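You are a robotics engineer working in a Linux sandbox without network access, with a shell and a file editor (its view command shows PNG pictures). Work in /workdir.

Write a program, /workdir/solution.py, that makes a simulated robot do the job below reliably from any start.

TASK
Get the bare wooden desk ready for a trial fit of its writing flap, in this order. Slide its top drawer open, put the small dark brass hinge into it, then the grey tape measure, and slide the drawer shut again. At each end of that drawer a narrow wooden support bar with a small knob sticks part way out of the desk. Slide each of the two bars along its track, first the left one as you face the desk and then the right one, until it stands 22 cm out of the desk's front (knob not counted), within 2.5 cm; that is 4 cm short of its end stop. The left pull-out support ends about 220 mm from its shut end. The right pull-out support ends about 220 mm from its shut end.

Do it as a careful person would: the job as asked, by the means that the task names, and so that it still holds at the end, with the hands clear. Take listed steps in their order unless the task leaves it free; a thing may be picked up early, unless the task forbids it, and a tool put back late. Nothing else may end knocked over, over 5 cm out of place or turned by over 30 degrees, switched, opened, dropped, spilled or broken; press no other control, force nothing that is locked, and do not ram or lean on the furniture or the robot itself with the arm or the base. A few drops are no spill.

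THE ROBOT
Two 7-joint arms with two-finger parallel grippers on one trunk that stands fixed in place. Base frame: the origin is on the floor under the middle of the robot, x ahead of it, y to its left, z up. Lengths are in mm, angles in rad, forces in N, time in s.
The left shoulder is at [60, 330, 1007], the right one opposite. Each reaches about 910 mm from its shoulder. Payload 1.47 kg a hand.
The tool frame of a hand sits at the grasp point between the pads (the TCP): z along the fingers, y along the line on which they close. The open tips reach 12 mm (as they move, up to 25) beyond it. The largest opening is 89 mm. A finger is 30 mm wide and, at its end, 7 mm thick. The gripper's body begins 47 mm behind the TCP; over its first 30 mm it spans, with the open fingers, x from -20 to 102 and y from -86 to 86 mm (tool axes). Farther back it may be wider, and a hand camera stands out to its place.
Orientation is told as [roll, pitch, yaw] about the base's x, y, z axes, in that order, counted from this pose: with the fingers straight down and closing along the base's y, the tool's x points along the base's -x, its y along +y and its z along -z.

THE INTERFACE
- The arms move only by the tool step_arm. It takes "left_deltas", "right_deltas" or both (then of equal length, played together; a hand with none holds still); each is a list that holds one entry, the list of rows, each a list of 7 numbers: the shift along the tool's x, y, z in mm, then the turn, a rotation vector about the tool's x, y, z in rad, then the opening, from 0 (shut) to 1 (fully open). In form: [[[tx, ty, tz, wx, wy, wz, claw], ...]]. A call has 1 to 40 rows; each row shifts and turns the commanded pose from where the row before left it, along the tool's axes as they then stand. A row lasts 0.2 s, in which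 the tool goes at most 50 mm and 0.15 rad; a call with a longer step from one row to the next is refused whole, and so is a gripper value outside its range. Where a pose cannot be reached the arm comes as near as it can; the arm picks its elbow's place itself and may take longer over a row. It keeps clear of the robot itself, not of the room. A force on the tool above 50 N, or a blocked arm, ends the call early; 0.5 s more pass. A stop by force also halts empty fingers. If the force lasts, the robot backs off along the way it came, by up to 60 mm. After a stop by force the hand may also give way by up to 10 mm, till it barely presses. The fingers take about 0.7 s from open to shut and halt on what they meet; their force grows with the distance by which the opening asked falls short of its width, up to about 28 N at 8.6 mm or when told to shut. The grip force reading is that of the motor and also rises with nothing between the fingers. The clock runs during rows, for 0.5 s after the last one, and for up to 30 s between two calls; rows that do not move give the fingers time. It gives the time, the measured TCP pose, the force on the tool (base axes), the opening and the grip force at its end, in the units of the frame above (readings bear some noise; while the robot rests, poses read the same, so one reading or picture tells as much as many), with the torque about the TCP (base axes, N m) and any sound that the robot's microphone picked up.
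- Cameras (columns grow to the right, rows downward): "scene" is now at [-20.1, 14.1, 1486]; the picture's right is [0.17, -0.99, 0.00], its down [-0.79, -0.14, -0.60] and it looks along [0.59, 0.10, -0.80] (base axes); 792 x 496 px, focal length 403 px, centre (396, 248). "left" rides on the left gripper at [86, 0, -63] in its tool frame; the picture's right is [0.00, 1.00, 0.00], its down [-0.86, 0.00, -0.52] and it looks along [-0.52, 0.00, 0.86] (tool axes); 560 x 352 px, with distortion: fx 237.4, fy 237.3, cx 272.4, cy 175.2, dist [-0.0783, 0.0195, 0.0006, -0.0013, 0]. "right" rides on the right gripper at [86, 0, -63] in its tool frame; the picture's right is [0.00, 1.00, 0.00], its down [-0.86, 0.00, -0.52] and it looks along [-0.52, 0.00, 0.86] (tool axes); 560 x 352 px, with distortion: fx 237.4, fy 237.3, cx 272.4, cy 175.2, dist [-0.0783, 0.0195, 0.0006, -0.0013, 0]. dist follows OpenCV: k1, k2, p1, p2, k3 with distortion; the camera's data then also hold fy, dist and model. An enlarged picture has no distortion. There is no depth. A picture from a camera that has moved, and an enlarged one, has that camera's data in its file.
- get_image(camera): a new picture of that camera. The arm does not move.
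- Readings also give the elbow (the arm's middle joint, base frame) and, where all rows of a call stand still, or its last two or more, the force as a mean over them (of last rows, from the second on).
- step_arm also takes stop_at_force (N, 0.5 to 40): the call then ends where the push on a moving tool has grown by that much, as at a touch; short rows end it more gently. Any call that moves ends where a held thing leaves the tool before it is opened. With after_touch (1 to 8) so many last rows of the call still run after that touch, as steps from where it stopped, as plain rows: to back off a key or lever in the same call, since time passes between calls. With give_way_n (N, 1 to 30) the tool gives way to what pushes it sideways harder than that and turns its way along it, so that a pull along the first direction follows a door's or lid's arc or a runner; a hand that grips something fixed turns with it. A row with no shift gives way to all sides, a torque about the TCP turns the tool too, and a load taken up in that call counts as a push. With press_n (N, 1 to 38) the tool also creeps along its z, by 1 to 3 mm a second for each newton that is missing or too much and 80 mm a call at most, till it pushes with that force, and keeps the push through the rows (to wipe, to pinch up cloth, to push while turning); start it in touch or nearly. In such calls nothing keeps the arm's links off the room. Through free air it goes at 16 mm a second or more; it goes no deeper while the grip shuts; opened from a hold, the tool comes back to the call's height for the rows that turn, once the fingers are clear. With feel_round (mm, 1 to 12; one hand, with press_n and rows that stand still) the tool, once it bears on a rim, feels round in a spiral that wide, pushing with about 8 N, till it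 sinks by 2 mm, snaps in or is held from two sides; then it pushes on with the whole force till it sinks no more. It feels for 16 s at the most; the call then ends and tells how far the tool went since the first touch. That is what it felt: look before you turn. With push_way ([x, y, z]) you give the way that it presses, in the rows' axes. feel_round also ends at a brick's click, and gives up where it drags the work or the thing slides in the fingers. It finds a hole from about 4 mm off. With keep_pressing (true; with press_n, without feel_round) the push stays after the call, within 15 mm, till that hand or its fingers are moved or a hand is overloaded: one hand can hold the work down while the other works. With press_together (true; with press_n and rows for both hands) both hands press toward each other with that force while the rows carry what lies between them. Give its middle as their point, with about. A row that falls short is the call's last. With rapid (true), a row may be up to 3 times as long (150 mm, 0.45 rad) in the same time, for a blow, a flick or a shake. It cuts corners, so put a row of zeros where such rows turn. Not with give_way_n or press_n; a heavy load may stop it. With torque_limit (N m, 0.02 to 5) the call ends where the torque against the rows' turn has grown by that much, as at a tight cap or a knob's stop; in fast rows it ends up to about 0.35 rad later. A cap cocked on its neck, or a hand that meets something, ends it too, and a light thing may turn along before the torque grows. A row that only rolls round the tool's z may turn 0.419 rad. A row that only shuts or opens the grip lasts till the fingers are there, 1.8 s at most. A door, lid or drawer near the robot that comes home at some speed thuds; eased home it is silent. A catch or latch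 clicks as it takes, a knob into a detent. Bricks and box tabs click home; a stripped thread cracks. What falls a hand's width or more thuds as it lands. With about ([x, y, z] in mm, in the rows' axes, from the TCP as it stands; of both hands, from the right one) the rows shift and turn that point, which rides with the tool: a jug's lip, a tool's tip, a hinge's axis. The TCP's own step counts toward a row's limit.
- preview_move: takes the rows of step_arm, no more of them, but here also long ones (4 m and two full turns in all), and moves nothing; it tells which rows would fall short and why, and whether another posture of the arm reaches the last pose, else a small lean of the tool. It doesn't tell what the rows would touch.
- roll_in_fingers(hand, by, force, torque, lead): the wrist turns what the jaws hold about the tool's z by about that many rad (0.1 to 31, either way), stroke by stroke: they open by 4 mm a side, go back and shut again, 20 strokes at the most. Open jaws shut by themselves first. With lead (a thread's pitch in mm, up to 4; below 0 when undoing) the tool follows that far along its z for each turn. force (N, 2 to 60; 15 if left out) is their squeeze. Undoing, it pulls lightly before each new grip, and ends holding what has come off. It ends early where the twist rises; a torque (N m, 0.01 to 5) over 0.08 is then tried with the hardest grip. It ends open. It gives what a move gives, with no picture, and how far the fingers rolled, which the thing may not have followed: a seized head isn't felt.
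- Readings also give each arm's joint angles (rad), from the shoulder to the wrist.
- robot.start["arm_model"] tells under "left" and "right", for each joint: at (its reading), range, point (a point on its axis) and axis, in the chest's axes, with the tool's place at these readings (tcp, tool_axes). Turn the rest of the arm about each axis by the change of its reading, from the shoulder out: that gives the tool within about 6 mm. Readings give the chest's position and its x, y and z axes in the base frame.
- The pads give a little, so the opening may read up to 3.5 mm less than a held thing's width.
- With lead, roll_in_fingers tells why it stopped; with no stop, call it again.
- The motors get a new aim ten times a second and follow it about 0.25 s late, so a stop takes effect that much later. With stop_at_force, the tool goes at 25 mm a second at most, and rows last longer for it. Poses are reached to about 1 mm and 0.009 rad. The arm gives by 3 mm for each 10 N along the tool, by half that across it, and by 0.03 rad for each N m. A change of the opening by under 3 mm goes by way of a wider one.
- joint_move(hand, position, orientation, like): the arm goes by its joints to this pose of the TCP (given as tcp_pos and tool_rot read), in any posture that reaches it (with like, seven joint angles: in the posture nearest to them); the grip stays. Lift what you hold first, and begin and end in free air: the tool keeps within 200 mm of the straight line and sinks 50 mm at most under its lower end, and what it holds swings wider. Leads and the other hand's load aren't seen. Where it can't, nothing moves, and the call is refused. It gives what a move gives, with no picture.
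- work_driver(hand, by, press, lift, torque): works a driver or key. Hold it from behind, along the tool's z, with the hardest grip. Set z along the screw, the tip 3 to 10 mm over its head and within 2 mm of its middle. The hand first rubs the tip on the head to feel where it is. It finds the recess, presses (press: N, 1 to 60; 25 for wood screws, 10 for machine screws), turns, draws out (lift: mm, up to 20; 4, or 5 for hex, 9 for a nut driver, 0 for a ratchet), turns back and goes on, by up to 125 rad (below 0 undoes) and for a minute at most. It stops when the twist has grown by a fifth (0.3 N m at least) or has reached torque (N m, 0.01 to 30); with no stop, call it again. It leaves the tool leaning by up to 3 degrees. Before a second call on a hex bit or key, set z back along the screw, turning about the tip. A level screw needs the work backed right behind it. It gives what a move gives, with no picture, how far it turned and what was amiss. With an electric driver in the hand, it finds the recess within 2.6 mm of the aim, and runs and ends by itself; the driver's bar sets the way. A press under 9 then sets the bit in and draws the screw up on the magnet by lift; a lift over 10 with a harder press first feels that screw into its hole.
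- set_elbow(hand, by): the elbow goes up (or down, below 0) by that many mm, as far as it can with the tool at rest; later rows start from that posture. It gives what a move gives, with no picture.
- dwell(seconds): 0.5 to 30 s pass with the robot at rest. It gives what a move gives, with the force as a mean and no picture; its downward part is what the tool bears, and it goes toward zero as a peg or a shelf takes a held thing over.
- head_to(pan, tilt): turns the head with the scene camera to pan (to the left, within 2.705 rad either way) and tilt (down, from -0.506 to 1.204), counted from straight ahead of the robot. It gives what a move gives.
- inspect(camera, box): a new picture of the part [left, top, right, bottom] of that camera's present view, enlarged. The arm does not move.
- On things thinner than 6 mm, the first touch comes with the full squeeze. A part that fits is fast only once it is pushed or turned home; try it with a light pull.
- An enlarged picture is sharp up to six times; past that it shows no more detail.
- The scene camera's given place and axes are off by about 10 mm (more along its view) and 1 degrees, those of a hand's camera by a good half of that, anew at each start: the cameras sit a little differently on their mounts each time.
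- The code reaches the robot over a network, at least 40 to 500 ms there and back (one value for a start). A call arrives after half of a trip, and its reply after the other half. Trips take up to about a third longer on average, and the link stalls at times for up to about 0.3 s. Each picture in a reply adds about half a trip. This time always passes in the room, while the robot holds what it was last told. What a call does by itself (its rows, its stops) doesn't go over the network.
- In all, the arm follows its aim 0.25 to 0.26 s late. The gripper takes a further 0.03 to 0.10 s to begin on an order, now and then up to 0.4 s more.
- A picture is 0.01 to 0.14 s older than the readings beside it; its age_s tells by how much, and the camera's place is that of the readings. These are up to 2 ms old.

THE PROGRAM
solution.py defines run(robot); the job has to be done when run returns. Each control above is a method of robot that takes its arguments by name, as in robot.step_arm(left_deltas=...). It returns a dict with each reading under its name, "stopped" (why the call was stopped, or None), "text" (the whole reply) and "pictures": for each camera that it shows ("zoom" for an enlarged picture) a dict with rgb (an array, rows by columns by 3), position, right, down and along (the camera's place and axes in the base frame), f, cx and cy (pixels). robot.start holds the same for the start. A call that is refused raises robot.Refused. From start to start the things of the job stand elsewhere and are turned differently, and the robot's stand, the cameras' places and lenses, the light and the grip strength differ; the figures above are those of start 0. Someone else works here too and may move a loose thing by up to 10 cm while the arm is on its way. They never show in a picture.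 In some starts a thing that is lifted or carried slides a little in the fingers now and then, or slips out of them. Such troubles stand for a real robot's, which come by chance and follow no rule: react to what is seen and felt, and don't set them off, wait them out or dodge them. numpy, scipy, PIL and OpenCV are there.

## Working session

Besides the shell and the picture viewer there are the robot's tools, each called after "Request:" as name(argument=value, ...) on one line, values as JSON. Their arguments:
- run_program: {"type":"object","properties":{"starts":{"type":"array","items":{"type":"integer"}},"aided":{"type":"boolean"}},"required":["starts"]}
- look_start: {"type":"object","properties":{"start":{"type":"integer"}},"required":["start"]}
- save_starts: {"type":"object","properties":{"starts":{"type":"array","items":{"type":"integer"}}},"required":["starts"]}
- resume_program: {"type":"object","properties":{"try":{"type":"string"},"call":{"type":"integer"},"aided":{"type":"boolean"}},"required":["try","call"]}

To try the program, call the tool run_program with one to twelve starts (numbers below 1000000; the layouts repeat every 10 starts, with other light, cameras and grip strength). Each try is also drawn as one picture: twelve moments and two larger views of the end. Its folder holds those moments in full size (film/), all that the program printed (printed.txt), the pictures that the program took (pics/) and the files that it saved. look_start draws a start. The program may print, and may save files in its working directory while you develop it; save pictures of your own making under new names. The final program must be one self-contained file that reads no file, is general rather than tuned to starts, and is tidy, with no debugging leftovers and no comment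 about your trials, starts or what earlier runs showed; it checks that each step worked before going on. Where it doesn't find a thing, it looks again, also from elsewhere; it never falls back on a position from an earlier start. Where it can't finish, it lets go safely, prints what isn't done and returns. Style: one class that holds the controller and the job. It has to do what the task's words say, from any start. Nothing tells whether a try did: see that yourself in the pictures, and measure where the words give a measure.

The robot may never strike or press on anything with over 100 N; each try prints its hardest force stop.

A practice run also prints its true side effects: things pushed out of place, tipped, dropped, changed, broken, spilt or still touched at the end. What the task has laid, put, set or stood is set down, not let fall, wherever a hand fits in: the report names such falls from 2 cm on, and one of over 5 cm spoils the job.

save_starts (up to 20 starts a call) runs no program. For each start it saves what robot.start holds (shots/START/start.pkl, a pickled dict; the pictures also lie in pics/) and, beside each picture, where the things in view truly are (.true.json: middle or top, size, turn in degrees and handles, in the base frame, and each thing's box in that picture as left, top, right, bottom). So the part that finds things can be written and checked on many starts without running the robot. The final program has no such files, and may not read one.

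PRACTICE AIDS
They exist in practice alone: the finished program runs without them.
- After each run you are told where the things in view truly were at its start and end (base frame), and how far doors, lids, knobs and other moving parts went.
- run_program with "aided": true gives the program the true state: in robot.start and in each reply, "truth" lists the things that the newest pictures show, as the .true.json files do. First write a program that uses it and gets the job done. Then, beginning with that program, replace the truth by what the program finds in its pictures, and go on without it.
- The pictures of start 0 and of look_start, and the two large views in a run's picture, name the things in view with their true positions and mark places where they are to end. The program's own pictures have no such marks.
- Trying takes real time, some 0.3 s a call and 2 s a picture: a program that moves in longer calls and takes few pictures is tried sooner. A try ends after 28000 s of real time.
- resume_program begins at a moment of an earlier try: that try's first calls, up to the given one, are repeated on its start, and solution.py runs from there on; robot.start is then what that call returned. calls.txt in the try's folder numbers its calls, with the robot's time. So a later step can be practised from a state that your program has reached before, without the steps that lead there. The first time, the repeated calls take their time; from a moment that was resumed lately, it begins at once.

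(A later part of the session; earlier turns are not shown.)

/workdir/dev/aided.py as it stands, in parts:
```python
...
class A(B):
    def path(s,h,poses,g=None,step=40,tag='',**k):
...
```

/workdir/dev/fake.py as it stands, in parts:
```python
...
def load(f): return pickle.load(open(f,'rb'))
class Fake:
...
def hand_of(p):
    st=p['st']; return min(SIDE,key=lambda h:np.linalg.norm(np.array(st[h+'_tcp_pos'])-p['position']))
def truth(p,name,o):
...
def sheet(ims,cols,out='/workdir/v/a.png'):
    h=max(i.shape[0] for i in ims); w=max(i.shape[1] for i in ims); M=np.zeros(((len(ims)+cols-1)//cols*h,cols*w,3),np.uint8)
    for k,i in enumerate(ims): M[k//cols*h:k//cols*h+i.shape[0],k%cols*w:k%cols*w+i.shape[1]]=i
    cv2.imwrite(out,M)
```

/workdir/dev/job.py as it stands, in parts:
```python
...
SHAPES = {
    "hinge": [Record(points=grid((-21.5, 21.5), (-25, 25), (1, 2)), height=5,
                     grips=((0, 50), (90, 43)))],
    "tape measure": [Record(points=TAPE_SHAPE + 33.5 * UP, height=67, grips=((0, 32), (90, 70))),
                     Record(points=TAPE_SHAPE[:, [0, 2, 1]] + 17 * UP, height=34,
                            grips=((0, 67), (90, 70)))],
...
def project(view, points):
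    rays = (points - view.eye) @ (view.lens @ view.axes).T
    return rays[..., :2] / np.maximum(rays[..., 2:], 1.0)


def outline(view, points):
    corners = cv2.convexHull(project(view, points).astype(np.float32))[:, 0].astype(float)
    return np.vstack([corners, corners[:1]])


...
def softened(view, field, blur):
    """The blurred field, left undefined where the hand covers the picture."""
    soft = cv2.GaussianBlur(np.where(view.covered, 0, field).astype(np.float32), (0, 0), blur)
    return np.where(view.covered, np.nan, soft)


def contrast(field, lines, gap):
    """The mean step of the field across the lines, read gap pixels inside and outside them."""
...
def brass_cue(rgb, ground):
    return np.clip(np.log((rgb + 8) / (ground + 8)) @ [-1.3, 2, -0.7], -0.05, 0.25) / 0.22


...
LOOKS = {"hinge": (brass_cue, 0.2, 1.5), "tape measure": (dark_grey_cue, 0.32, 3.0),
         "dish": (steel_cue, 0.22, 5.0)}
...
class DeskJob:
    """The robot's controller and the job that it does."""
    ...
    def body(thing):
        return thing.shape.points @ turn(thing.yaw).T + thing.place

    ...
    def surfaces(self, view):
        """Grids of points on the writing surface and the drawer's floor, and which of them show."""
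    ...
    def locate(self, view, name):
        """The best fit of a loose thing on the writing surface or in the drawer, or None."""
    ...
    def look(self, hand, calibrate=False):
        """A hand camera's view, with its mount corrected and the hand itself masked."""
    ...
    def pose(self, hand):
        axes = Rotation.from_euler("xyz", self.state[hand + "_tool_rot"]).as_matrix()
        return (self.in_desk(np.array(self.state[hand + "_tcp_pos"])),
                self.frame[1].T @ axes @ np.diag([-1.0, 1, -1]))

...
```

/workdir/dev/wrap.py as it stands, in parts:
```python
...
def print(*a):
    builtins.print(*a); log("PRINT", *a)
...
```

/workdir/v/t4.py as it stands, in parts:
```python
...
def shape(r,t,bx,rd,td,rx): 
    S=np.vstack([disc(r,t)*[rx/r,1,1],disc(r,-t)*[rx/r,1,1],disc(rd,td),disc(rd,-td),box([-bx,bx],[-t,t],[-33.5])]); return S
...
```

Request:
run_program(starts=[23,26,27,28,29], aided=true)

```text
start 23: the program ran to its end; ended at 236 s after 122 calls; force stops 0; side effects: none; picture: runs/014_start23/film.png
truly, at the start (base frame, mm): top desk drawer middle [761.0, -8.0, 670.0], slid to 0.0 (shut 0.0, open 300.0); brass hinge middle [671.0, 82.0, 762.0], turned 180.0 degrees; tape measure middle [680.0, -8.0, 793.0], turned 180.0 degrees; left pull-out support middle [699.0, 380.0, 686.0], slid to 100.0 (shut 0.0, open 260.0); right pull-out support middle [699.0, -396.0, 686.0], slid to 100.0 (shut 0.0, open 260.0); dusty shelf board middle [695.0, -208.0, 764.0], turned -89.0 degrees; steel parts dish middle [695.0, 242.0, 781.0], turned 180.0 degrees
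truly, at the end (base frame, mm): top desk drawer middle [761.0, -8.0, 670.0], slid to 0.0 (shut 0.0, open 300.0); left pull-out support middle [582.0, 380.0, 686.0], slid to 216.9 (shut 0.0, open 260.0); right pull-out support middle [580.0, -396.0, 686.0], slid to 218.4 (shut 0.0, open 260.0)
truly, parts that move: top desk drawer slides from 0 (shut) to 300 (open) mm: 0 at the start, 0 to 207.5 on the way, 0 at the end; left pull-out support slides from 0 (shut) to 260 (open) mm: 100 at the start, 100 to 216.9 on the way, 216.9 at the end; right pull-out support slides from 0 (shut) to 260 (open) mm: 100 at the start, 100 to 218.4 on the way, 218.4 at the end; second desk drawer slides from 0 (shut) to 300 (open) mm: 0 at the start, 0 to 0 on the way, 0 at the end; third desk drawer slides from 0 (shut) to 300 (open) mm: 0 at the start, 0 to 0 on the way, 0 at the end
The left bar stands 220 mm out.
The right bar stands 220 mm out.
The job is done.

start 26: the program ran to its end; ended at 266 s after 116 calls; force stops 0; side effects: none; picture: runs/014_start26/film.png
truly, at the start (base frame, mm): top desk drawer middle [911.0, 222.0, 670.0], slid to 0.0 (shut 0.0, open 300.0); brass hinge middle [820.0, 312.0, 762.0], turned 180.0 degrees; tape measure middle [830.0, 222.0, 793.0], turned -180.0 degrees; left pull-out support middle [849.0, 610.0, 686.0], slid to 100.0 (shut 0.0, open 260.0); right pull-out support middle [849.0, -166.0, 686.0], slid to 100.0 (shut 0.0, open 260.0)
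truly, at the end (base frame, mm): top desk drawer middle [911.0, 222.0, 670.0], slid to 0.0 (shut 0.0, open 300.0); left pull-out support middle [729.0, 610.0, 686.0], slid to 219.6 (shut 0.0, open 260.0); right pull-out support middle [731.0, -166.0, 686.0], slid to 217.9 (shut 0.0, open 260.0)
truly, parts that move: top desk drawer slides from 0 (shut) to 300 (open) mm: 0 at the start, 0 to 236.9 on the way, 0 at the end; left pull-out support slides from 0 (shut) to 260 (open) mm: 100 at the start, 100 to 219.6 on the way, 219.6 at the end; right pull-out support slides from 0 (shut) to 260 (open) mm: 100 at the start, 100 to 217.9 on the way, 217.9 at the end; second desk drawer slides from 0 (shut) to 300 (open) mm: 0 at the start, 0 to 0 on the way, 0 at the end; third desk drawer slides from 0 (shut) to 300 (open) mm: 0 at the start, 0 to 0 on the way, 0 at the end
The left bar stands 221 mm out.
The right bar stands 220 mm out.
The job is done.

start 27: the program ran to its end; ended at 240 s after 122 calls; force stops 0; side effects: none; picture: runs/014_start27/film.png
truly, at the start (base frame, mm): top desk drawer middle [861.0, -69.0, 670.0], slid to 0.0 (shut 0.0, open 300.0); brass hinge middle [771.0, 21.0, 762.0], turned 180.0 degrees; tape measure middle [780.0, -69.0, 793.0], turned 180.0 degrees; left pull-out support middle [799.0, 319.0, 686.0], slid to 100.0 (shut 0.0, open 260.0); right pull-out support middle [799.0, -457.0, 686.0], slid to 100.0 (shut 0.0, open 260.0); dusty shelf board middle [795.0, -269.0, 764.0], turned -89.0 degrees
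truly, at the end (base frame, mm): top desk drawer middle [861.0, -69.0, 670.0], slid to 0.0 (shut 0.0, open 300.0); left pull-out support middle [680.0, 319.0, 686.0], slid to 219.1 (shut 0.0, open 260.0); right pull-out support middle [681.0, -457.0, 686.0], slid to 218.0 (shut 0.0, open 260.0)
truly, parts that move: top desk drawer slides from 0 (shut) to 300 (open) mm: 0 at the start, 0 to 237.3 on the way, 0 at the end; left pull-out support slides from 0 (shut) to 260 (open) mm: 100 at the start, 100 to 219.1 on the way, 219.1 at the end; right pull-out support slides from 0 (shut) to 260 (open) mm: 100 at the start, 100 to 218 on the way, 218 at the end; second desk drawer slides from 0 (shut) to 300 (open) mm: 0 at the start, 0 to 0 on the way, 0 at the end; third desk drawer slides from 0 (shut) to 300 (open) mm: 0 at the start, 0 to 0 on the way, 0 at the end
The left bar stands 222 mm out.
The right bar stands 220 mm out.
The job is done.

start 28: the program ran to its end; ended at 326 s after 167 calls; force stops 0; side effects: none; picture: runs/014_start28/film.png
truly, at the start (base frame, mm): top desk drawer middle [826.0, 100.0, 670.0], slid to 0.0 (shut 0.0, open 300.0); brass hinge middle [735.0, 190.0, 762.0], turned 180.0 degrees; tape measure middle [745.0, 100.0, 793.0], turned -180.0 degrees; left pull-out support middle [764.0, 488.0, 686.0], slid to 100.0 (shut 0.0, open 260.0); right pull-out support middle [764.0, -288.0, 686.0], slid to 100.0 (shut 0.0, open 260.0); steel parts dish middle [760.0, 350.0, 781.0], turned 180.0 degrees; dusty shelf board middle [760.0, -100.0, 764.0], turned -89.0 degrees
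truly, at the end (base frame, mm): top desk drawer middle [826.0, 100.0, 670.0], slid to 0.0 (shut 0.0, open 300.0); left pull-out support middle [647.0, 488.0, 686.0], slid to 217.2 (shut 0.0, open 260.0); right pull-out support middle [642.0, -288.0, 686.0], slid to 221.9 (shut 0.0, open 260.0)
truly, parts that move: top desk drawer slides from 0 (shut) to 300 (open) mm: 0 at the start, 0 to 237.3 on the way, 0 at the end; left pull-out support slides from 0 (shut) to 260 (open) mm: 100 at the start, 100 to 217.2 on the way, 217.2 at the end; right pull-out support slides from 0 (shut) to 260 (open) mm: 100 at the start, 100 to 221.9 on the way, 221.9 at the end; second desk drawer slides from 0 (shut) to 300 (open) mm: 0 at the start, 0 to 0 on the way, 0 at the end; third desk drawer slides from 0 (shut) to 300 (open) mm: 0 at the start, 0 to 0 on the way, 0 at the end
Trying to put the hinge into the drawer: it is nowhere to be seen.
Trying to put the hinge into the drawer: it is nowhere to be seen.
The left bar stands 222 mm out.
The right bar stands 221 mm out.
The job is done.

start 29: the program ran to its end; ended at 232 s after 116 calls; force stops 0; side effects: none; picture: runs/014_start29/film.png
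truly, at the start (base frame, mm): top desk drawer middle [911.0, 298.0, 670.0], slid to 0.0 (shut 0.0, open 300.0); brass hinge middle [821.0, 388.0, 762.0], turned 180.0 degrees; tape measure middle [830.0, 298.0, 793.0], turned 180.0 degrees; left pull-out support middle [849.0, 686.0, 686.0], slid to 100.0 (shut 0.0, open 260.0); right pull-out support middle [849.0, -90.0, 686.0], slid to 100.0 (shut 0.0, open 260.0); steel parts dish middle [845.0, 548.0, 781.0], turned 180.0 degrees
truly, at the end (base frame, mm): top desk drawer middle [911.0, 298.0, 670.0], slid to 0.0 (shut 0.0, open 300.0); left pull-out support middle [729.0, 686.0, 686.0], slid to 219.6 (shut 0.0, open 260.0); right pull-out support middle [729.0, -90.0, 686.0], slid to 219.4 (shut 0.0, open 260.0)
truly, parts that move: top desk drawer slides from 0 (shut) to 300 (open) mm: 0 at the start, 0 to 237.2 on the way, 0 at the end; left pull-out support slides from 0 (shut) to 260 (open) mm: 100 at the start, 100 to 219.6 on the way, 219.6 at the end; right pull-out support slides from 0 (shut) to 260 (open) mm: 100 at the start, 100 to 219.4 on the way, 219.4 at the end; second desk drawer slides from 0 (shut) to 300 (open) mm: 0 at the start, 0 to 0 on the way, 0 at the end; third desk drawer slides from 0 (shut) to 300 (open) mm: 0 at the start, 0 to 0 on the way, 0 at the end
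The left bar stands 221 mm out.
The right bar stands 221 mm out.
The job is done.
```

```bash
cd /workdir; sed -n '/== put the hinge/,/== put the tape/p' runs/014_start28/log.txt | cut -c1-170 | grep -v "dish\|see tape"
```

```text
== put the hinge into the drawer
 35 t70 search/look_down/take_up l [-327.5  230.6 1048.6] tilt 0 yaw 0 w88.6 F [ 0.   0.2 -0.7]  
 36 t73 stow/search/look_down l [ 86.8  -0.9 887.3] tilt 40 yaw -0 w88.6 F [ 0.3 -0.9  0. ]  
  pic 7 left ['look_down', 'look', 'picture']
    fit calibrate [-3.   0.5  2.6  0.1] 0.66
    see hinge [ 89.4  90.3 760. ] yaw 1 h5 s0.19 (weak) true [ 89.1  90.9 762. ] 180 tilt 0
 38 t77 stow/search/look_down l [-172.6   -0.6  882.4] tilt 25 yaw -0 w88.6 F [ 0.1  0.5 -0.2]  
  pic 8 left ['look_down', 'look', 'picture']
    fit calibrate [-3.3  0.2  3.3 -0.1] 0.62
 40 t79 stow/search/look_down l [-277.2    0.5  884.5] tilt 15 yaw -0 w88.6 F [-0.6 -0.2 -0.4]  
  pic 9 left ['look_down', 'look', 'picture']
    fit calibrate [-3.4 -0.9  3.9 -0. ] 0.51
 42 t82 stow/search/look_down l [ 83.9 232.3 884.8] tilt 40 yaw 0 w88.6 F [-0.2  1.   0.3]  
  pic 10 left ['look_down', 'look', 'picture']
    fit calibrate [-4.1 -0.4  3.4  0. ] 0.61
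    see hinge [ 90.2  91.8 760. ] yaw 180 h5 s0.17 (weak) true [ 89.1  90.9 762. ] 180 tilt 0
 44 t86 stow/search/look_down l [-181.5  226.   882.2] tilt 19 yaw 0 w88.6 F [-0.1 -0.6  0.5]  
  pic 11 left ['look_down', 'look', 'picture']
    fit calibrate [  3.4  -7.9 -16.2   0.3] 0.36
 46 t87 stow/search/look_down l [-283.6  231.8  886.6] tilt 10 yaw 0 w88.6 F [0.1 0.3 0.8]  
  pic 12 left ['look_down', 'look', 'picture']
    fit calibrate [-4.3 -0.1  4.9  0.6] 0.39
 48 t90 look_down/take_up/withdraw l [-328.1  228.6 1049.8] tilt 0 yaw 0 w88.6 F [-0.1 -0.4  0.2]  
 49 t91 take_up/withdraw/park l [-446.9  469.3 1049.3] tilt 0 yaw -0 w88.6 F [0.4 0.2 0.2]  
 50 t94 search/look_down/take_up r [-325.  -431.9 1050.3] tilt 0 yaw 0 w88.8 F [ 0.6  0.2 -0.5]  
 51 t98 stow/search/look_down r [  87.6 -229.6  886.2] tilt 40 yaw -0 w88.8 F [ 0.1 -0.3  0.1]  
  pic 13 right ['look_down', 'look', 'picture']
    fit calibrate [-2.1  3.4 12.5  0.3] 0.68
 53 t101 stow/search/look_down r [-174.  -230.5  882.4] tilt 23 yaw 0 w88.8 F [0.6 0.  0. ]  
  pic 14 right ['look_down', 'look', 'picture']
    fit calibrate [-2.6  4.  12.   0.6] 0.64
 55 t103 stow/search/look_down r [-279.6 -230.1  886.2] tilt 13 yaw -0 w88.8 F [ 0.1  0.4 -0.1]  
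  pic 15 right ['look_down', 'look', 'picture']
    fit calibrate [-2.6  3.3 12.7  0.5] 0.50
PRINT Trying to put the hinge into the drawer: it is nowhere to be seen.
 57 t106 withdraw r [-326.1 -430.1 1051.8] tilt 0 yaw 0 w88.8 F [0.1 0.3 0.2]  
 58 t108 withdraw/park r [-443.9 -670.6 1049.8] tilt 0 yaw 0 w88.8 F [0.  0.3 0.3]  
   frame [655.6  99.4   0. ] yaw -0.19 out 240.0 {'top desk drawer': 237.3, 'left pull-out support': 100.0, 'right pull-out support': 100.0, 'second desk drawer': 0.0, 't
== put the hinge into the drawer
 59 t111 search/look_down/take_up l [-326.5  230.2 1049.9] tilt 0 yaw 0 w88.6 F [ 0.4 -0.6 -0.5]  
 60 t114 stow/search/look_down l [ 87.7   3.1 884.9] tilt 40 yaw 0 w88.6 F [ 0.1 -0.7  0.2]  
  pic 16 left ['look_down', 'look', 'picture']
    fit calibrate [-3.   0.7  3.7 -0.2] 0.66
    see hinge [ 89.1  90.6 760. ] yaw 181 h5 s0.19 (weak) true [ 89.1  90.9 762. ] 180 tilt 0
 62 t118 stow/search/look_down l [-170.4   -0.3  883.6] tilt 25 yaw -0 w88.6 F [ 0.7 -0.8 -0.5]  
  pic 17 left ['look_down', 'look', 'picture']
    fit calibrate [-3.6  0.1  3.1 -0.1] 0.62
 64 t120 stow/search/look_down l [-280.7   -1.6  885.3] tilt 15 yaw -0 w88.6 F [-0.2 -0.6 -0.1]  
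  pic 18 left ['look_down', 'look', 'picture']
    fit calibrate [-3.6 -0.2  3.7  0. ] 0.51
 66 t124 stow/search/look_down l [ 82.1 229.7 884.9] tilt 40 yaw 0 w88.6 F [-0.1 -0.4  0.1]  
  pic 19 left ['look_down', 'look', 'picture']
    fit calibrate [-4.5  0.6  3.3  0.4] 0.59
    see hinge [ 88.4  93.  760. ] yaw -0 h5 s0.17 (weak) true [ 89.1  90.9 762. ] 180 tilt 0
 68 t128 stow/search/look_down l [-178.4  231.4  884. ] tilt 18 yaw -0 w88.6 F [0.1 0.7 0.7]  
  pic 20 left ['look_down', 'look', 'picture']
    fit calibrate [  3.   -6.5 -15.    0.1] 0.34
 70 t130 stow/search/look_down l [-283.2  231.   885.3] tilt 10 yaw 0 w88.6 F [-0.2  0.6  0.4]  
  pic 21 left ['look_down', 'look', 'picture']
    fit calibrate [-3.8 -0.3  5.   0.5] 0.39
 72 t132 look_down/take_up/withdraw l [-326.3  227.9 1050.3] tilt 0 yaw 0 w88.6 F [-0.1  0.1  1. ]  
 73 t134 take_up/withdraw/park l [-447.2  468.8 1049.6] tilt 0 yaw -0 w88.6 F [0.4 0.  0.2]  
 74 t136 search/look_down/take_up r [-323.6 -432.5 1051.2] tilt 0 yaw 0 w88.8 F [ 0.  -0.3 -0.1]  
 75 t140 stow/search/look_down r [  84.2 -226.7  887.8] tilt 40 yaw -0 w88.8 F [1.  0.1 0.7]  
  pic 22 right ['look_down', 'look', 'picture']
    fit calibrate [-1.7  2.  11.8  0.3] 0.68
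 77 t143 stow/search/look_down r [-175.2 -231.3  885.1] tilt 23 yaw 0 w88.8 F [ 0.7  0.9 -0.2]  
  pic 23 right ['look_down', 'look', 'picture']
    fit calibrate [-2.6  3.9 12.7  0.5] 0.65
 79 t145 stow/search/look_down r [-279.2 -231.2  885.2] tilt 13 yaw 0 w88.8 F [-0.4 -0.7  0.4]  
  pic 24 right ['look_down', 'look', 'picture']
    fit calibrate [-2.1  3.7 12.7  0.5] 0.51
PRINT Trying to put the hinge into the drawer: it is nowhere to be seen.
 81 t147 withdraw r [-322.1 -429.1 1047.5] tilt 0 yaw 0 w88.8 F [-0.4 -0.1  0.2]  
 82 t150 withdraw/park r [-442.6 -670.5 1050.1] tilt 0 yaw 0 w88.8 F [ 0.6 -0.1  0.4]  
   frame [655.6  99.4   0. ] yaw -0.19 out 240.0 {'top desk drawer': 237.3, 'left pull-out support': 100.0, 'right pull-out support': 100.0, 'second desk drawer': 0.0, 't
== put the hinge into the drawer
 83 t152 search/look_down/take_up l [-325.5  229.2 1049. ] tilt 0 yaw 0 w88.6 F [-0.1 -0.4 -1.2]  
 84 t156 stow/search/look_down l [ 85.    0.5 888.3] tilt 40 yaw -0 w88.6 F [-0.2  0.5 -0.3]  
  pic 25 left ['look_down', 'look', 'picture']
    fit calibrate [-3.5  0.4  3.3 -0.1] 0.67
    see hinge [ 88.9  90.8 760. ] yaw 180 h5 s0.20  true [ 89.1  90.9 762. ] 180 tilt 0
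 86 t159 stow/survey/look_down l [ 65.5   1.4 884.2] tilt 40 yaw 0 w88.6 F [0.2 0.7 0.4]  
  pic 26 left ['look_down', 'look', 'picture']
    fit calibrate [-3.7  0.2  3.1  0.2] 0.68
    see hinge [ 88.6  90.8 760. ] yaw 0 h5 s0.22  true [ 89.1  90.9 762. ] 180 tilt 0
 88 t161 stow/survey/look_down l [ 64.3  90.1 884.3] tilt 40 yaw -0 w88.6 F [-0.1 -0.2  0. ]  
  pic 27 left ['look_down', 'look', 'picture']
    fit calibrate [-3.9  0.7  3.3  0.1] 0.59
    see hinge [ 89.4  88.9 760. ] yaw 1 h5 s0.23  true [ 89.1  90.9 762. ] 180 tilt 0
    reachable left True
    plan {'cost': 25.6, 'hand': 'left', 'tilt': 50, 'yaw': 1.0, 'size': 50, 'lift': 20}
 91 t164 stow/grasp l [ 81.5  89.  885. ] tilt 50 yaw 1 w60.8 F [-0.4  0.4  0.7]  
 92 t168 stow/grasp/touch l [ 78.8  89.  798.7] tilt 50 yaw 1 w60.8 F [-0.5  0.7  0.9]  
  pic 28 left ['grasp', 'look', 'picture']
    see hinge [ 90.5  91.  760. ] yaw -1 h5 s0.41  true [ 89.1  90.9 762. ] 180 tilt 0
 94 t170 stow/grasp l [ 81.1  89.8 793.8] tilt 50 yaw -1 w60.8 F [-0.3 -0.3 -0.3]  
 95 t172 stow/grasp/touch l [ 82.8  92.5 785.1] tilt 50 yaw -1 w60.8 F [-0.2  1.   0.1] stopped in row 8 (left hand): touch; the commanded pose now lies on th 
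 96 t175 grasp/pinch/set_width l [ 82.6  92.2 786.2] tilt 50 yaw -1 w49.8 F [ 0.5 -1.   2.5]  
 97 t176 stow/carry l [ 81.5  90.9 804.7] tilt 50 yaw -1 w49.8 F [ 0.6 -0.4 -0.2]  
 98 t180 stow/carry l [-70.1  89.5 692.1] tilt 35 yaw 0 w49.8 F [-0.7  0.  -0.3]  
 99 t183 stow/carry/touch l [-71.1  90.  670.2] tilt 35 yaw 0 w49.8 F [-0.6  0.   0.2] stopped in row 14 (left hand): touch; the commanded pose now lies on t 
100 t184 carry/let_go/set_width l [-70.9  90.2 670.1] tilt 35 yaw 0 w60.8 F [ 0.3  0.6 -0.2]  
101 t187 stow/carry/let_go l [-70.6  90.7 884.8] tilt 35 yaw 0 w60.8 F [-0.2  0.1  0.3]  
102 t188 stow/look_down l [-120.1   86.7  884.7] tilt 27 yaw -0 w88.7 F [-0.5 -0.1 -0.7]  
  pic 29 left ['look_down', 'look', 'picture']
    fit calibrate [-3.4  0.6  3.7 -0.1] 0.47
    see hinge [-71.2  88.3 642. ] yaw 1 h5 s0.32  true [-70.9  89.5 645. ] -179 tilt 0
104 t191 withdraw l [-327.9  231.8 1049.6] tilt 0 yaw -0 w88.7 F [-0.4 -0.3 -0.4]  
105 t193 withdraw/park l [-447.   469.3 1049.9] tilt 0 yaw 0 w88.7 F [ 0.2  0.2 -0.5]  
   frame [655.6  99.4   0. ] yaw -0.19 out 240.0 {'top desk drawer': 237.3, 'left pull-out support': 100.0, 'right pull-out support': 100.0, 'second desk drawer': 0.0, 't
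== put the tape measure into the drawer
```

```bash
cd /workdir && for s in 26 27; do sed -n '/== put the hinge/,/== put the tape/p' runs/014_start$s/log.txt | cut -c1-170 | grep -v "calibrate\|pic "; done; grep -h "heard" runs/014*/log.txt | cut -c1-200
```

```text
== put the hinge into the drawer
 32 t71 search/look_down/take_up l [-409.3  108.5 1048.4] tilt 0 yaw -0 w88.8 F [-0.3 -0.3  0. ]  
 33 t75 stow/search/look_down l [ 82.1   2.2 886.3] tilt 40 yaw 0 w88.8 F [-0.7  0.6  0.9]  
    see hinge [ 89.3  90.3 760. ] yaw 0 h5 s0.24  true [ 88.8  89.4 762. ] 180 tilt 0
    see tape measure [ 90.7   0.4 760. ] yaw 0 h67 s0.71  true [ 88.8  -0.6 793. ] -180 tilt 1
    see dish [103.8 246.7 760. ] yaw 3 h84 s0.24  true [103.8 249.4 781. ] 180 tilt 0
 35 t78 stow/survey/look_down l [ 65.7   0.  883.3] tilt 40 yaw 0 w88.8 F [-0.4 -0.5 -0.2]  
    see hinge [ 89.1  89.5 760. ] yaw 1 h5 s0.30  true [ 88.8  89.4 762. ] 180 tilt 0
    see tape measure [ 89.5  -0.1 760. ] yaw 0 h67 s0.73  true [ 88.8  -0.6 793. ] -180 tilt 1
    see dish [103.8 246.4 760. ] yaw 3 h84 s0.23  true [103.8 249.4 781. ] 180 tilt 0
 37 t81 stow/survey/look_down l [ 64.5  87.5 885.6] tilt 40 yaw 0 w88.8 F [0.4 0.6 0.2]  
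    see hinge [ 89.3  89.2 760. ] yaw -0 h5 s0.33  true [ 88.8  89.4 762. ] 180 tilt 0
    see tape measure [ 88.9   1.  760. ] yaw 179 h67 s0.35  true [ 88.8  -0.6 793. ] -180 tilt 1
    see dish [106.3 248.4 760. ] yaw 20 h84 s0.39  true [103.8 249.4 781. ] 180 tilt 0
    reachable left True
    plan {'cost': 23.9, 'hand': 'left', 'tilt': 50, 'yaw': -0.3, 'size': 50, 'lift': 20}
 40 t85 stow/grasp l [ 80.3  88.4 885.4] tilt 50 yaw -0 w60.8 F [0.  0.6 0.2]  
 41 t90 stow/grasp/touch l [ 81.1  91.4 798.7] tilt 50 yaw -0 w60.8 F [-0.2  0.2  0. ]  
    see hinge [ 89.6  89.  760. ] yaw 180 h5 s0.43  true [ 88.8  89.4 762. ] 180 tilt 0
    see tape measure [ 89.6 -12.8 760. ] yaw 88 h34 s0.27 (weak) true [ 88.8  -0.6 793. ] -180 tilt 1
    see dish [104.5 247.5 760. ] yaw 12 h84 s0.20 (weak) true [103.8 249.4 781. ] 180 tilt 0
 43 t92 stow/grasp l [ 81.4  88.6 795.5] tilt 50 yaw -0 w60.8 F [0.3 0.6 0.7]  
 44 t95 stow/grasp/touch l [ 81.4  89.  785. ] tilt 50 yaw 0 w60.8 F [ 0.3 -0.4  0. ] stopped in row 8 (left hand): touch; the commanded pose now lies on th 
 45 t98 grasp/pinch/set_width l [ 80.9  88.3 786.3] tilt 50 yaw -0 w50.0 F [-0.2 -1.   2.7]  
 46 t100 stow/carry l [ 82.3  89.1 804.9] tilt 50 yaw -0 w50.0 F [0.7 0.  0. ]  
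 47 t104 stow/carry l [-71.7  89.7 691.5] tilt 35 yaw 0 w50.0 F [-0.2  0.2 -0.4]  
 48 t108 stow/carry/touch l [-71.8  89.2 669.8] tilt 35 yaw -0 w50.0 F [-0.1 -0.2  0.1] stopped in row 14 (left hand): touch; the commanded pose now lies on t 
 49 t109 carry/let_go/set_width l [-71.8  89.2 669.8] tilt 35 yaw -0 w60.9 F [-0.8 -0.8  0. ]  
 50 t111 stow/carry/let_go l [-71.9  88.9 885.5] tilt 35 yaw -0 w60.9 F [ 0.5 -0.4  0.5]  
 51 t112 stow/look_down l [-105.8   90.7  885.4] tilt 36 yaw -0 w88.8 F [0.6 0.7 0.2]  
    see hinge [-69.9  89.2 642. ] yaw -1 h5 s0.47  true [-70.2  89.4 645. ] -180 tilt 0
    see tape measure [ 83.3  -6.3 760. ] yaw 156 h67 s0.28 (weak) true [ 88.8  -0.6 793. ] -180 tilt 1
 53 t117 withdraw l [-409.2  107.5 1050.2] tilt 0 yaw -0 w88.8 F [0.  0.3 0.4]  
 54 t120 withdraw/park l [-530.9  347.8 1049.5] tilt 0 yaw -0 w88.8 F [ 0.  -1.   0.6]  
   frame [741.2 222.6   0. ] yaw 0.01 out 239.1 {'top desk drawer': 236.9, 'left pull-out support': 100.0, 'right pull-out support': 100.0, 'second desk drawer': 0.0, 'th
== put the tape measure into the drawer
== put the hinge into the drawer
 35 t66 search/look_down/take_up r [-361.7 -259.7 1051.1] tilt 0 yaw -0 w88.6 F [0.3 1.1 0.6]  
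 36 t70 stow/search/look_down r [ 86.6  -1.  887.6] tilt 40 yaw -0 w88.6 F [-0.3 -0.4 -0.7]  
    see hinge [ 90.6  88.8 760. ] yaw 180 h5 s0.24  true [ 90.6  89.9 762. ] 180 tilt 0
    see tape measure [ 91.8  -1.2 760. ] yaw -0 h67 s0.74  true [ 89.5  -0.1 793. ] 180 tilt 1
    see dish [106.5 245.1 760. ] yaw -16 h84 s0.23  true [104.8 249.8 781. ] 180 tilt 0
 38 t72 stow/survey/look_down r [ 66.   -0.7 883.8] tilt 40 yaw -0 w88.6 F [-0.2  0.2  0.2]  
    see hinge [ 89.9  88.3 760. ] yaw -0 h5 s0.26  true [ 90.6  89.9 762. ] 180 tilt 0
    see tape measure [ 90.9  -1.6 760. ] yaw -0 h67 s0.76  true [ 89.5  -0.1 793. ] 180 tilt 1
 40 t76 look_down/take_up/withdraw r [-361.6 -262.  1050.1] tilt 1 yaw -0 w88.6 F [-0.7  0.2 -0.5]  
 41 t78 take_up/withdraw/park r [-481.1 -500.7 1050. ] tilt 0 yaw -0 w88.6 F [-0.1 -0.5 -0.8]  
 42 t80 survey/look_down/take_up l [-358.9  400.3 1049.5] tilt 0 yaw 0 w88.9 F [-0.7 -0.1  0. ]  
 43 t85 stow/survey/look_down l [ 61.   86.8 886.8] tilt 40 yaw 0 w88.9 F [ 0.3 -1.3  0.2]  
    see hinge [ 89.6  89.1 760. ] yaw -2 h5 s0.31  true [ 90.6  89.9 762. ] 180 tilt 0
    see tape measure [ 89.6   0.9 760. ] yaw 0 h67 s0.42  true [ 89.5  -0.1 793. ] 180 tilt 1
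    see dish [105.6 247.3 760. ] yaw 3 h84 s0.36  true [104.8 249.8 781. ] 180 tilt 0
    reachable left True
    plan {'cost': 19.4, 'hand': 'left', 'tilt': 50, 'yaw': -1.8, 'size': 50, 'lift': 20}
 46 t87 stow/grasp l [ 81.3  89.  884.2] tilt 50 yaw -2 w61.0 F [-0.4 -0.1 -0.5]  
 47 t91 stow/grasp/touch l [ 82.7  89.  798.3] tilt 50 yaw -2 w61.0 F [-0.3 -0.4  0.2]  
    see hinge [ 90.8  89.4 760. ] yaw -1 h5 s0.45  true [ 90.6  89.9 762. ] 180 tilt 0
    see tape measure [ 91.  -13.7 760. ] yaw 88 h34 s0.21 (weak) true [ 89.5  -0.1 793. ] 180 tilt 1
 49 t93 stow/grasp l [ 81.5  90.2 795. ] tilt 50 yaw -1 w61.0 F [0.6 0.1 0.7]  
 50 t95 stow/grasp/touch l [ 83.   88.  785.1] tilt 50 yaw -1 w61.0 F [-0.5 -0.4  1.6] stopped in row 8 (left hand): touch; the commanded pose now lies on th 
 51 t97 grasp/pinch/set_width l [ 83.   88.8 786.4] tilt 50 yaw -1 w49.7 F [1.5 0.9 1.9]  
 52 t98 stow/carry l [ 81.5  88.3 804.8] tilt 50 yaw -1 w49.7 F [-0.3  0.4 -0.5]  
 53 t101 stow/carry l [-69.2  89.8 691.7] tilt 35 yaw -0 w49.7 F [ 0.7 -0.1  0.7]  
 54 t105 stow/carry/touch l [-71.5  90.4 670.1] tilt 35 yaw -0 w49.7 F [ 0.3 -0.1  0.4] stopped in row 14 (left hand): touch; the commanded pose now lies on t 
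 55 t106 carry/let_go/set_width l [-71.5  91.3 670. ] tilt 35 yaw -0 w61.0 F [-0.6  0.4  1.3]  
 56 t108 stow/carry/let_go l [-69.9  92.  882.4] tilt 35 yaw -0 w61.0 F [ 0.4 -0.6  0.4]  
 57 t110 stow/look_down l [-100.4   89.4  886.7] tilt 39 yaw -0 w89.0 F [-0.1  0.3  0.3]  
    see hinge [-72.9  89.2 642. ] yaw -1 h5 s0.38  true [-71.4  90.1 645. ] -180 tilt 0
    see tape measure [ 85.6  -3.6 760. ] yaw 163 h67 s0.31 (weak) true [ 89.5  -0.1 793. ] 180 tilt 1
 59 t113 withdraw l [-359.7  397.4 1049.6] tilt 0 yaw 0 w89.0 F [ 0.  -0.1  0.4]  
 60 t116 withdraw/park l [-479.4  638.6 1050.3] tilt 0 yaw 0 w89.0 F [ 0.1  0.7 -0.2]  
   frame [690.5 -69.    0. ] yaw 0.07 out 240.6 {'top desk drawer': 237.3, 'left pull-out support': 100.0, 'right pull-out support': 100.0, 'second desk drawer': 0.0, 'th
== put the tape measure into the drawer
```

```bash
cd /workdir && cat > v/u4.py <<'EOF'
import sys; sys.path.insert(0,'/workdir/dev')
from fake import *
ims=[]
for f in ['014_start28/p07','014_start28/p27','014_start26/p07','014_start27/p09','014_start23/p09','013_start20/p09','014_start29/p09','014_start28/p29']:
    p=load('runs/'+f+'.pkl'); J=DeskJob(Fake(p)); J.frame=p['frame']; J.mounts=p['mounts']; J.drawer_out=p['drawer_out']
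    v=J.look(hand_of(p)); c=truth(p,'hinge',J.frame[0])[0]; u,w=project(v,c).astype(int)
    pts,shows=list(J.surfaces(v))[0 if c[2]>750 else -1]; px=project(v,pts[shows]).round().astype(int); g=np.median(v.rgb[px[:,1],px[:,0]],0)+1
    box=np.s_[max(0,w-55):w+55,max(0,u-70):u+70]
    print(f,g,v.rgb[w-8:w+8,u-8:u+8].reshape(-1,3).mean(0),v.rgb[w-15:w-8,u-10:u+10].reshape(-1,3).mean(0))
    a=v.rgb[box][...,::-1].clip(0,255).astype(np.uint8); b=(brass_cue(v.rgb,g)[box]*180+50).clip(0,255).astype(np.uint8)
    ims+=[cv2.resize(x,None,fx=2.2,fy=2.2,interpolation=cv2.INTER_CUBIC) for x in (a,np.dstack([b]*3))]
sheet(ims,4)
EOF
python v/u4.py
```

```text
014_start28/p07 [144.8 117.   88.9] [42.8 33.3 19.8] [61.2 47.  26.4]
014_start28/p27 [136.5 109.   81.8] [60.8 47.1 25.5] [64.5 49.8 29. ]
014_start26/p07 [149.3 120.9  91.6] [47.2 35.3 18.1] [61.2 46.7 26. ]
014_start27/p09 [144.3 114.8  84.3] [68.2 53.2 29.2] [69.7 53.9 30.2]
014_start23/p09 [114.7  92.3  69.7] [50.5 39.1 20.6] [53.6 41.7 23.5]
013_start20/p09 [133.9 108.3  82.6] [64.4 50.8 27.7] [64.7 50.8 29.7]
014_start29/p09 [138.4 113.4  85.7] [57.2 45.  24.7] [61.2 48.4 27.9]
014_start28/p29 [155.2 123.4  98.6] [72.2 56.9 33.1] [71.1 54.4 32. ]
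```

View /workdir/v/a.png

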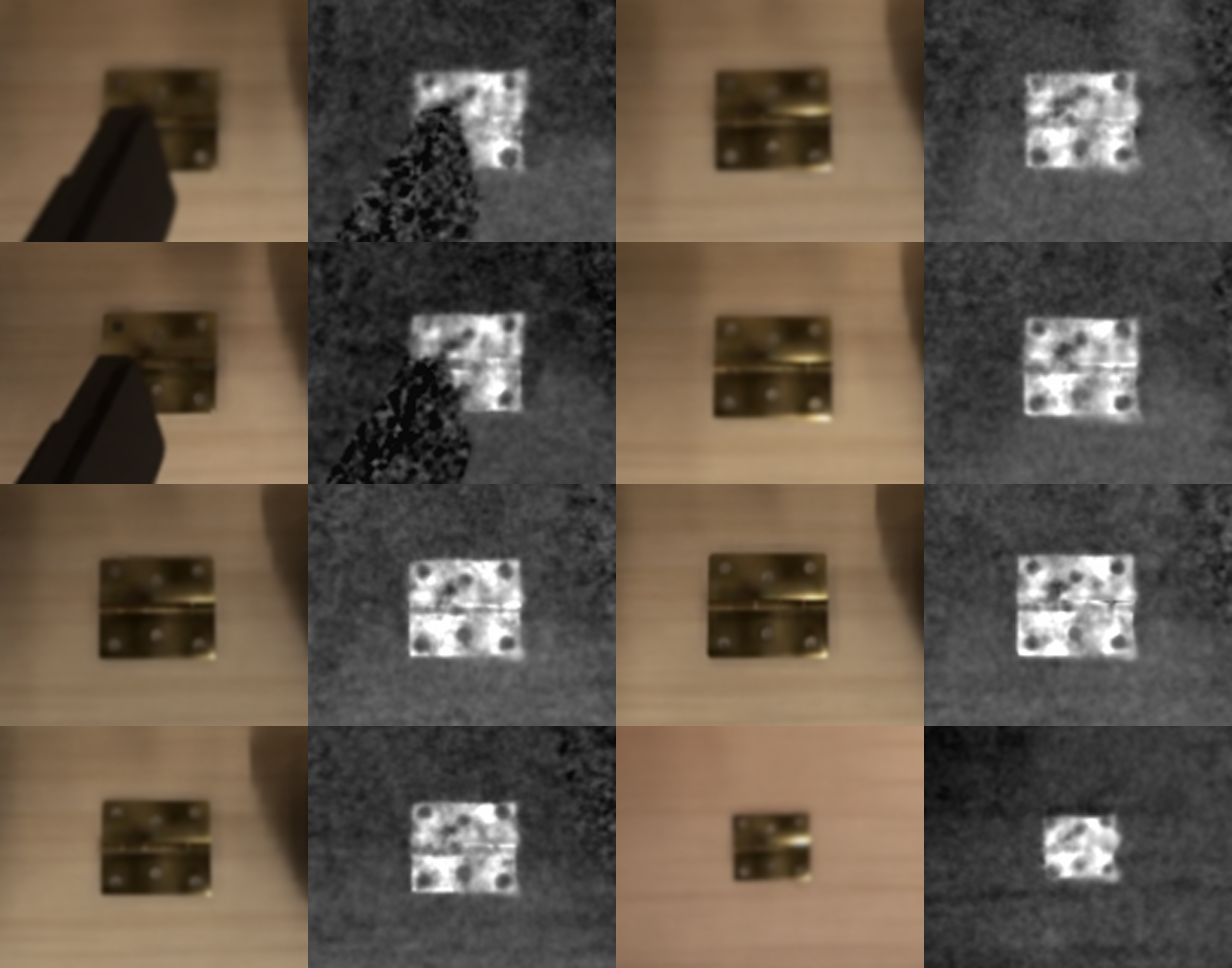

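```bash
cd /workdir && cat > v/u5.py <<'EOF'
import sys; sys.path.insert(0,'/workdir/dev')
from fake import *
import collections, multiprocessing as mp
cv2.setNumThreads(1)
ALL=[]
old=DeskJob.fit_thing
def ft(view,field,shape,near,detail):
    r=old(view,field,shape,near,detail); gap=max(1.5,detail*view.lens[0,0]/np.linalg.norm(near-view.eye))
    L=[outline(view,DeskJob.body(r))]; soft=softened(view,field,.6*gap)
    r.alt=[r.score]+[contrast(soft,L,k*gap) for k in (1.5,2,3)]; ALL.append(r); return r
DeskJob.fit_thing=staticmethod(ft)
def work(f):
    p=load(f); out=[]
    if p.get('dist') is None: return out
    J=DeskJob(Fake(p)); J.frame=p['frame']; J.mounts=p['mounts']; J.drawer_out=p['drawer_out']
    if J.drawer_out<100 or abs(J.pose(hand_of(p))[0][1])>330 or J.pose(hand_of(p))[0][0]<-250 and int(f[-6:-4])<7: return out
    v=J.look(hand_of(p))
    for name in SHAPES:
        ALL.clear(); J.locate(v,name); tr=truth(p,name,J.frame[0]); c=tr[0] if tr else np.array([104,250,781.]); z=760 if c[2]>750 else 642
        for a in ALL: out.append((name,f,np.linalg.norm((a.place-c)[:2])+100*(a.place[2]!=z),a.alt,abs((a.yaw-tr[1]+90)%180-90) if tr else 0,a.shape.height,a.place))
    return out
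if __name__=='__main__':
    with mp.Pool(2) as P: R=sum(P.map(work,sorted(glob.glob('runs/01[34]*/p*.pkl'))),[])
    pickle.dump(R,open('v/u5.pkl','wb'))
    for name in SHAPES:
        print(name)
        G=[r for r in R if r[0]==name and r[2]<5 and r[5]!=34 and (r[4]<5 or name=='dish')]; M=[r for r in R if r[0]==name and (5<=r[2]<40 or r[2]<5 and r[4]>5 and name!='dish')]; B=[r for r in R if r[0]==name and r[2]>=40]
        for k in range(4):
            f=lambda L,q:np.round(np.percentile([r[3][k] for r in L] or [0],q),2).tolist()
            print('  k',k,'good',len(G),f(G,[0,5,25,50,100]),'rough',len(M),f(M,[50,90,100]),'false',len(B),f(B,[50,95,100]))
        for r in sorted(B,key=lambda r:-r[3][2])[:3]: print('    false',r[1],np.round(r[3],2).tolist(),r[6])
        for r in sorted(G,key=lambda r:r[3][2])[:3]: print('    low',r[1],np.round(r[3],2).tolist(),r[6])
EOF
time python v/u5.py
```

```text
hinge
  k 0 good 51 [0.12, 0.16, 0.24, 0.33, 0.58] rough 6 [0.17, 0.18, 0.19] false 103 [0.06, 0.16, 0.2]
  k 1 good 51 [0.16, 0.21, 0.32, 0.44, 0.75] rough 6 [0.22, 0.23, 0.23] false 103 [0.07, 0.22, 0.27]
  k 2 good 51 [0.19, 0.24, 0.38, 0.52, 0.84] rough 6 [0.24, 0.26, 0.26] false 103 [0.09, 0.27, 0.33]
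  k 3 good 51 [0.19, 0.25, 0.43, 0.55, 0.86] rough 6 [0.25, 0.28, 0.28] false 103 [0.1, 0.32, 0.39]
    false runs/014_start23/p15.pkl [0.2, 0.27, 0.33, 0.39] [-125.4  -12.2  642. ]
    false runs/013_start20/p15.pkl [0.17, 0.24, 0.29, 0.34] [-116.7   -3.8  642. ]
    false runs/014_start27/p15.pkl [0.18, 0.24, 0.28, 0.34] [-88.7  -9.8 642. ]
    low runs/014_start27/p14.pkl [0.12, 0.16, 0.19, 0.2] [-70.4  87.4 642. ]
    low runs/014_start26/p14.pkl [0.14, 0.18, 0.2, 0.19] [-66.1  87.  642. ]
    low runs/014_start28/p10.pkl [0.17, 0.22, 0.24, 0.25] [ 90.2  91.8 760. ]
tape measure
  k 0 good 49 [0.19, 0.25, 0.68, 0.71, 0.76] rough 74 [0.32, 0.37, 0.41] false 143 [0.08, 0.14, 0.18]
  k 1 good 49 [0.23, 0.33, 0.82, 0.85, 0.91] rough 74 [0.41, 0.46, 0.52] false 143 [0.1, 0.17, 0.22]
  k 2 good 49 [0.24, 0.37, 0.87, 0.89, 0.96] rough 74 [0.45, 0.51, 0.57] false 143 [0.11, 0.2, 0.23]
  k 3 good 49 [0.22, 0.38, 0.87, 0.91, 0.98] rough 74 [0.5, 0.57, 0.62] false 143 [0.11, 0.21, 0.24]
    false runs/014_start28/p19.pkl [0.18, 0.22, 0.23, 0.23] [ 86.7 221.4 760. ]
    false runs/014_start27/p09.pkl [0.15, 0.19, 0.21, 0.24] [145.9 274.3 760. ]
    false runs/013_start20/p09.pkl [0.13, 0.17, 0.21, 0.24] [152.4 240.7 760. ]
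    low runs/014_start27/p10.pkl [0.19, 0.23, 0.24, 0.22] [ 89.9   3.7 760. ]
    low runs/014_start28/p13.pkl [0.2, 0.24, 0.26, 0.26] [ 90.5  -0.3 760. ]
    low runs/014_start28/p10.pkl [0.25, 0.32, 0.36, 0.37] [ 92.8   2.2 760. ]
dish
  k 0 good 26 [0.12, 0.18, 0.2, 0.23, 0.55] rough 10 [0.05, 0.22, 0.23] false 68 [0.09, 0.15, 0.15]
  k 1 good 26 [0.11, 0.18, 0.21, 0.25, 0.66] rough 10 [0.07, 0.23, 0.25] false 68 [0.11, 0.18, 0.2]
  k 2 good 26 [0.11, 0.17, 0.21, 0.24, 0.68] rough 10 [0.08, 0.23, 0.24] false 68 [0.13, 0.2, 0.23]
  k 3 good 26 [0.1, 0.15, 0.2, 0.22, 0.68] rough 10 [0.09, 0.21, 0.22] false 68 [0.15, 0.23, 0.26]
    false runs/014_start29/p16.pkl [0.15, 0.2, 0.23, 0.26] [-54.6 -43.9 642. ]
    false runs/014_start26/p16.pkl [0.15, 0.19, 0.22, 0.25] [-57.7 -50.8 642. ]
    false runs/013_start20/p16.pkl [0.15, 0.2, 0.22, 0.24] [-78.4 -33.1 642. ]
    low runs/014_start23/p10.pkl [0.12, 0.11, 0.11, 0.1] [104.5 246.4 760. ]
    low runs/014_start29/p10.pkl [0.18, 0.18, 0.17, 0.15] [103.2 247.5 760. ]
    low runs/013_start20/p07.pkl [0.18, 0.18, 0.18, 0.16] [102.8 246.7 760. ]
real	0m19.023s
user	0m34.630s
sys	0m0.356s
```

```bash
cd /workdir && cat > v/u6.py <<'EOF'
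import sys; sys.path.insert(0,'/workdir/dev')
from fake import *
ims=[]
for f in sys.argv[2:]:
    p=load('runs/'+f+'.pkl'); J=DeskJob(Fake(p)); J.frame=p['frame']; J.mounts=p['mounts']; J.drawer_out=p['drawer_out']
    v=J.look(hand_of(p))
    pts,shows=max(J.surfaces(v),key=lambda s:s[1].sum()); px=project(v,pts[shows]).round().astype(int); g=np.median(v.rgb[px[:,1],px[:,0]],0)+1
    a=v.rgb[...,::-1].clip(0,255).astype(np.uint8); b=(LOOKS[sys.argv[1]][0](v.rgb,g)*180+50).clip(0,255).astype(np.uint8)
    b=np.dstack([b]*3); b[v.covered>0,0]=150
    ims+=[a,b]
sheet(ims,2)
EOF
python v/u6.py hinge 014_start23/p15 013_start20/p15 014_start28/p10
```

```text
(no output)
```

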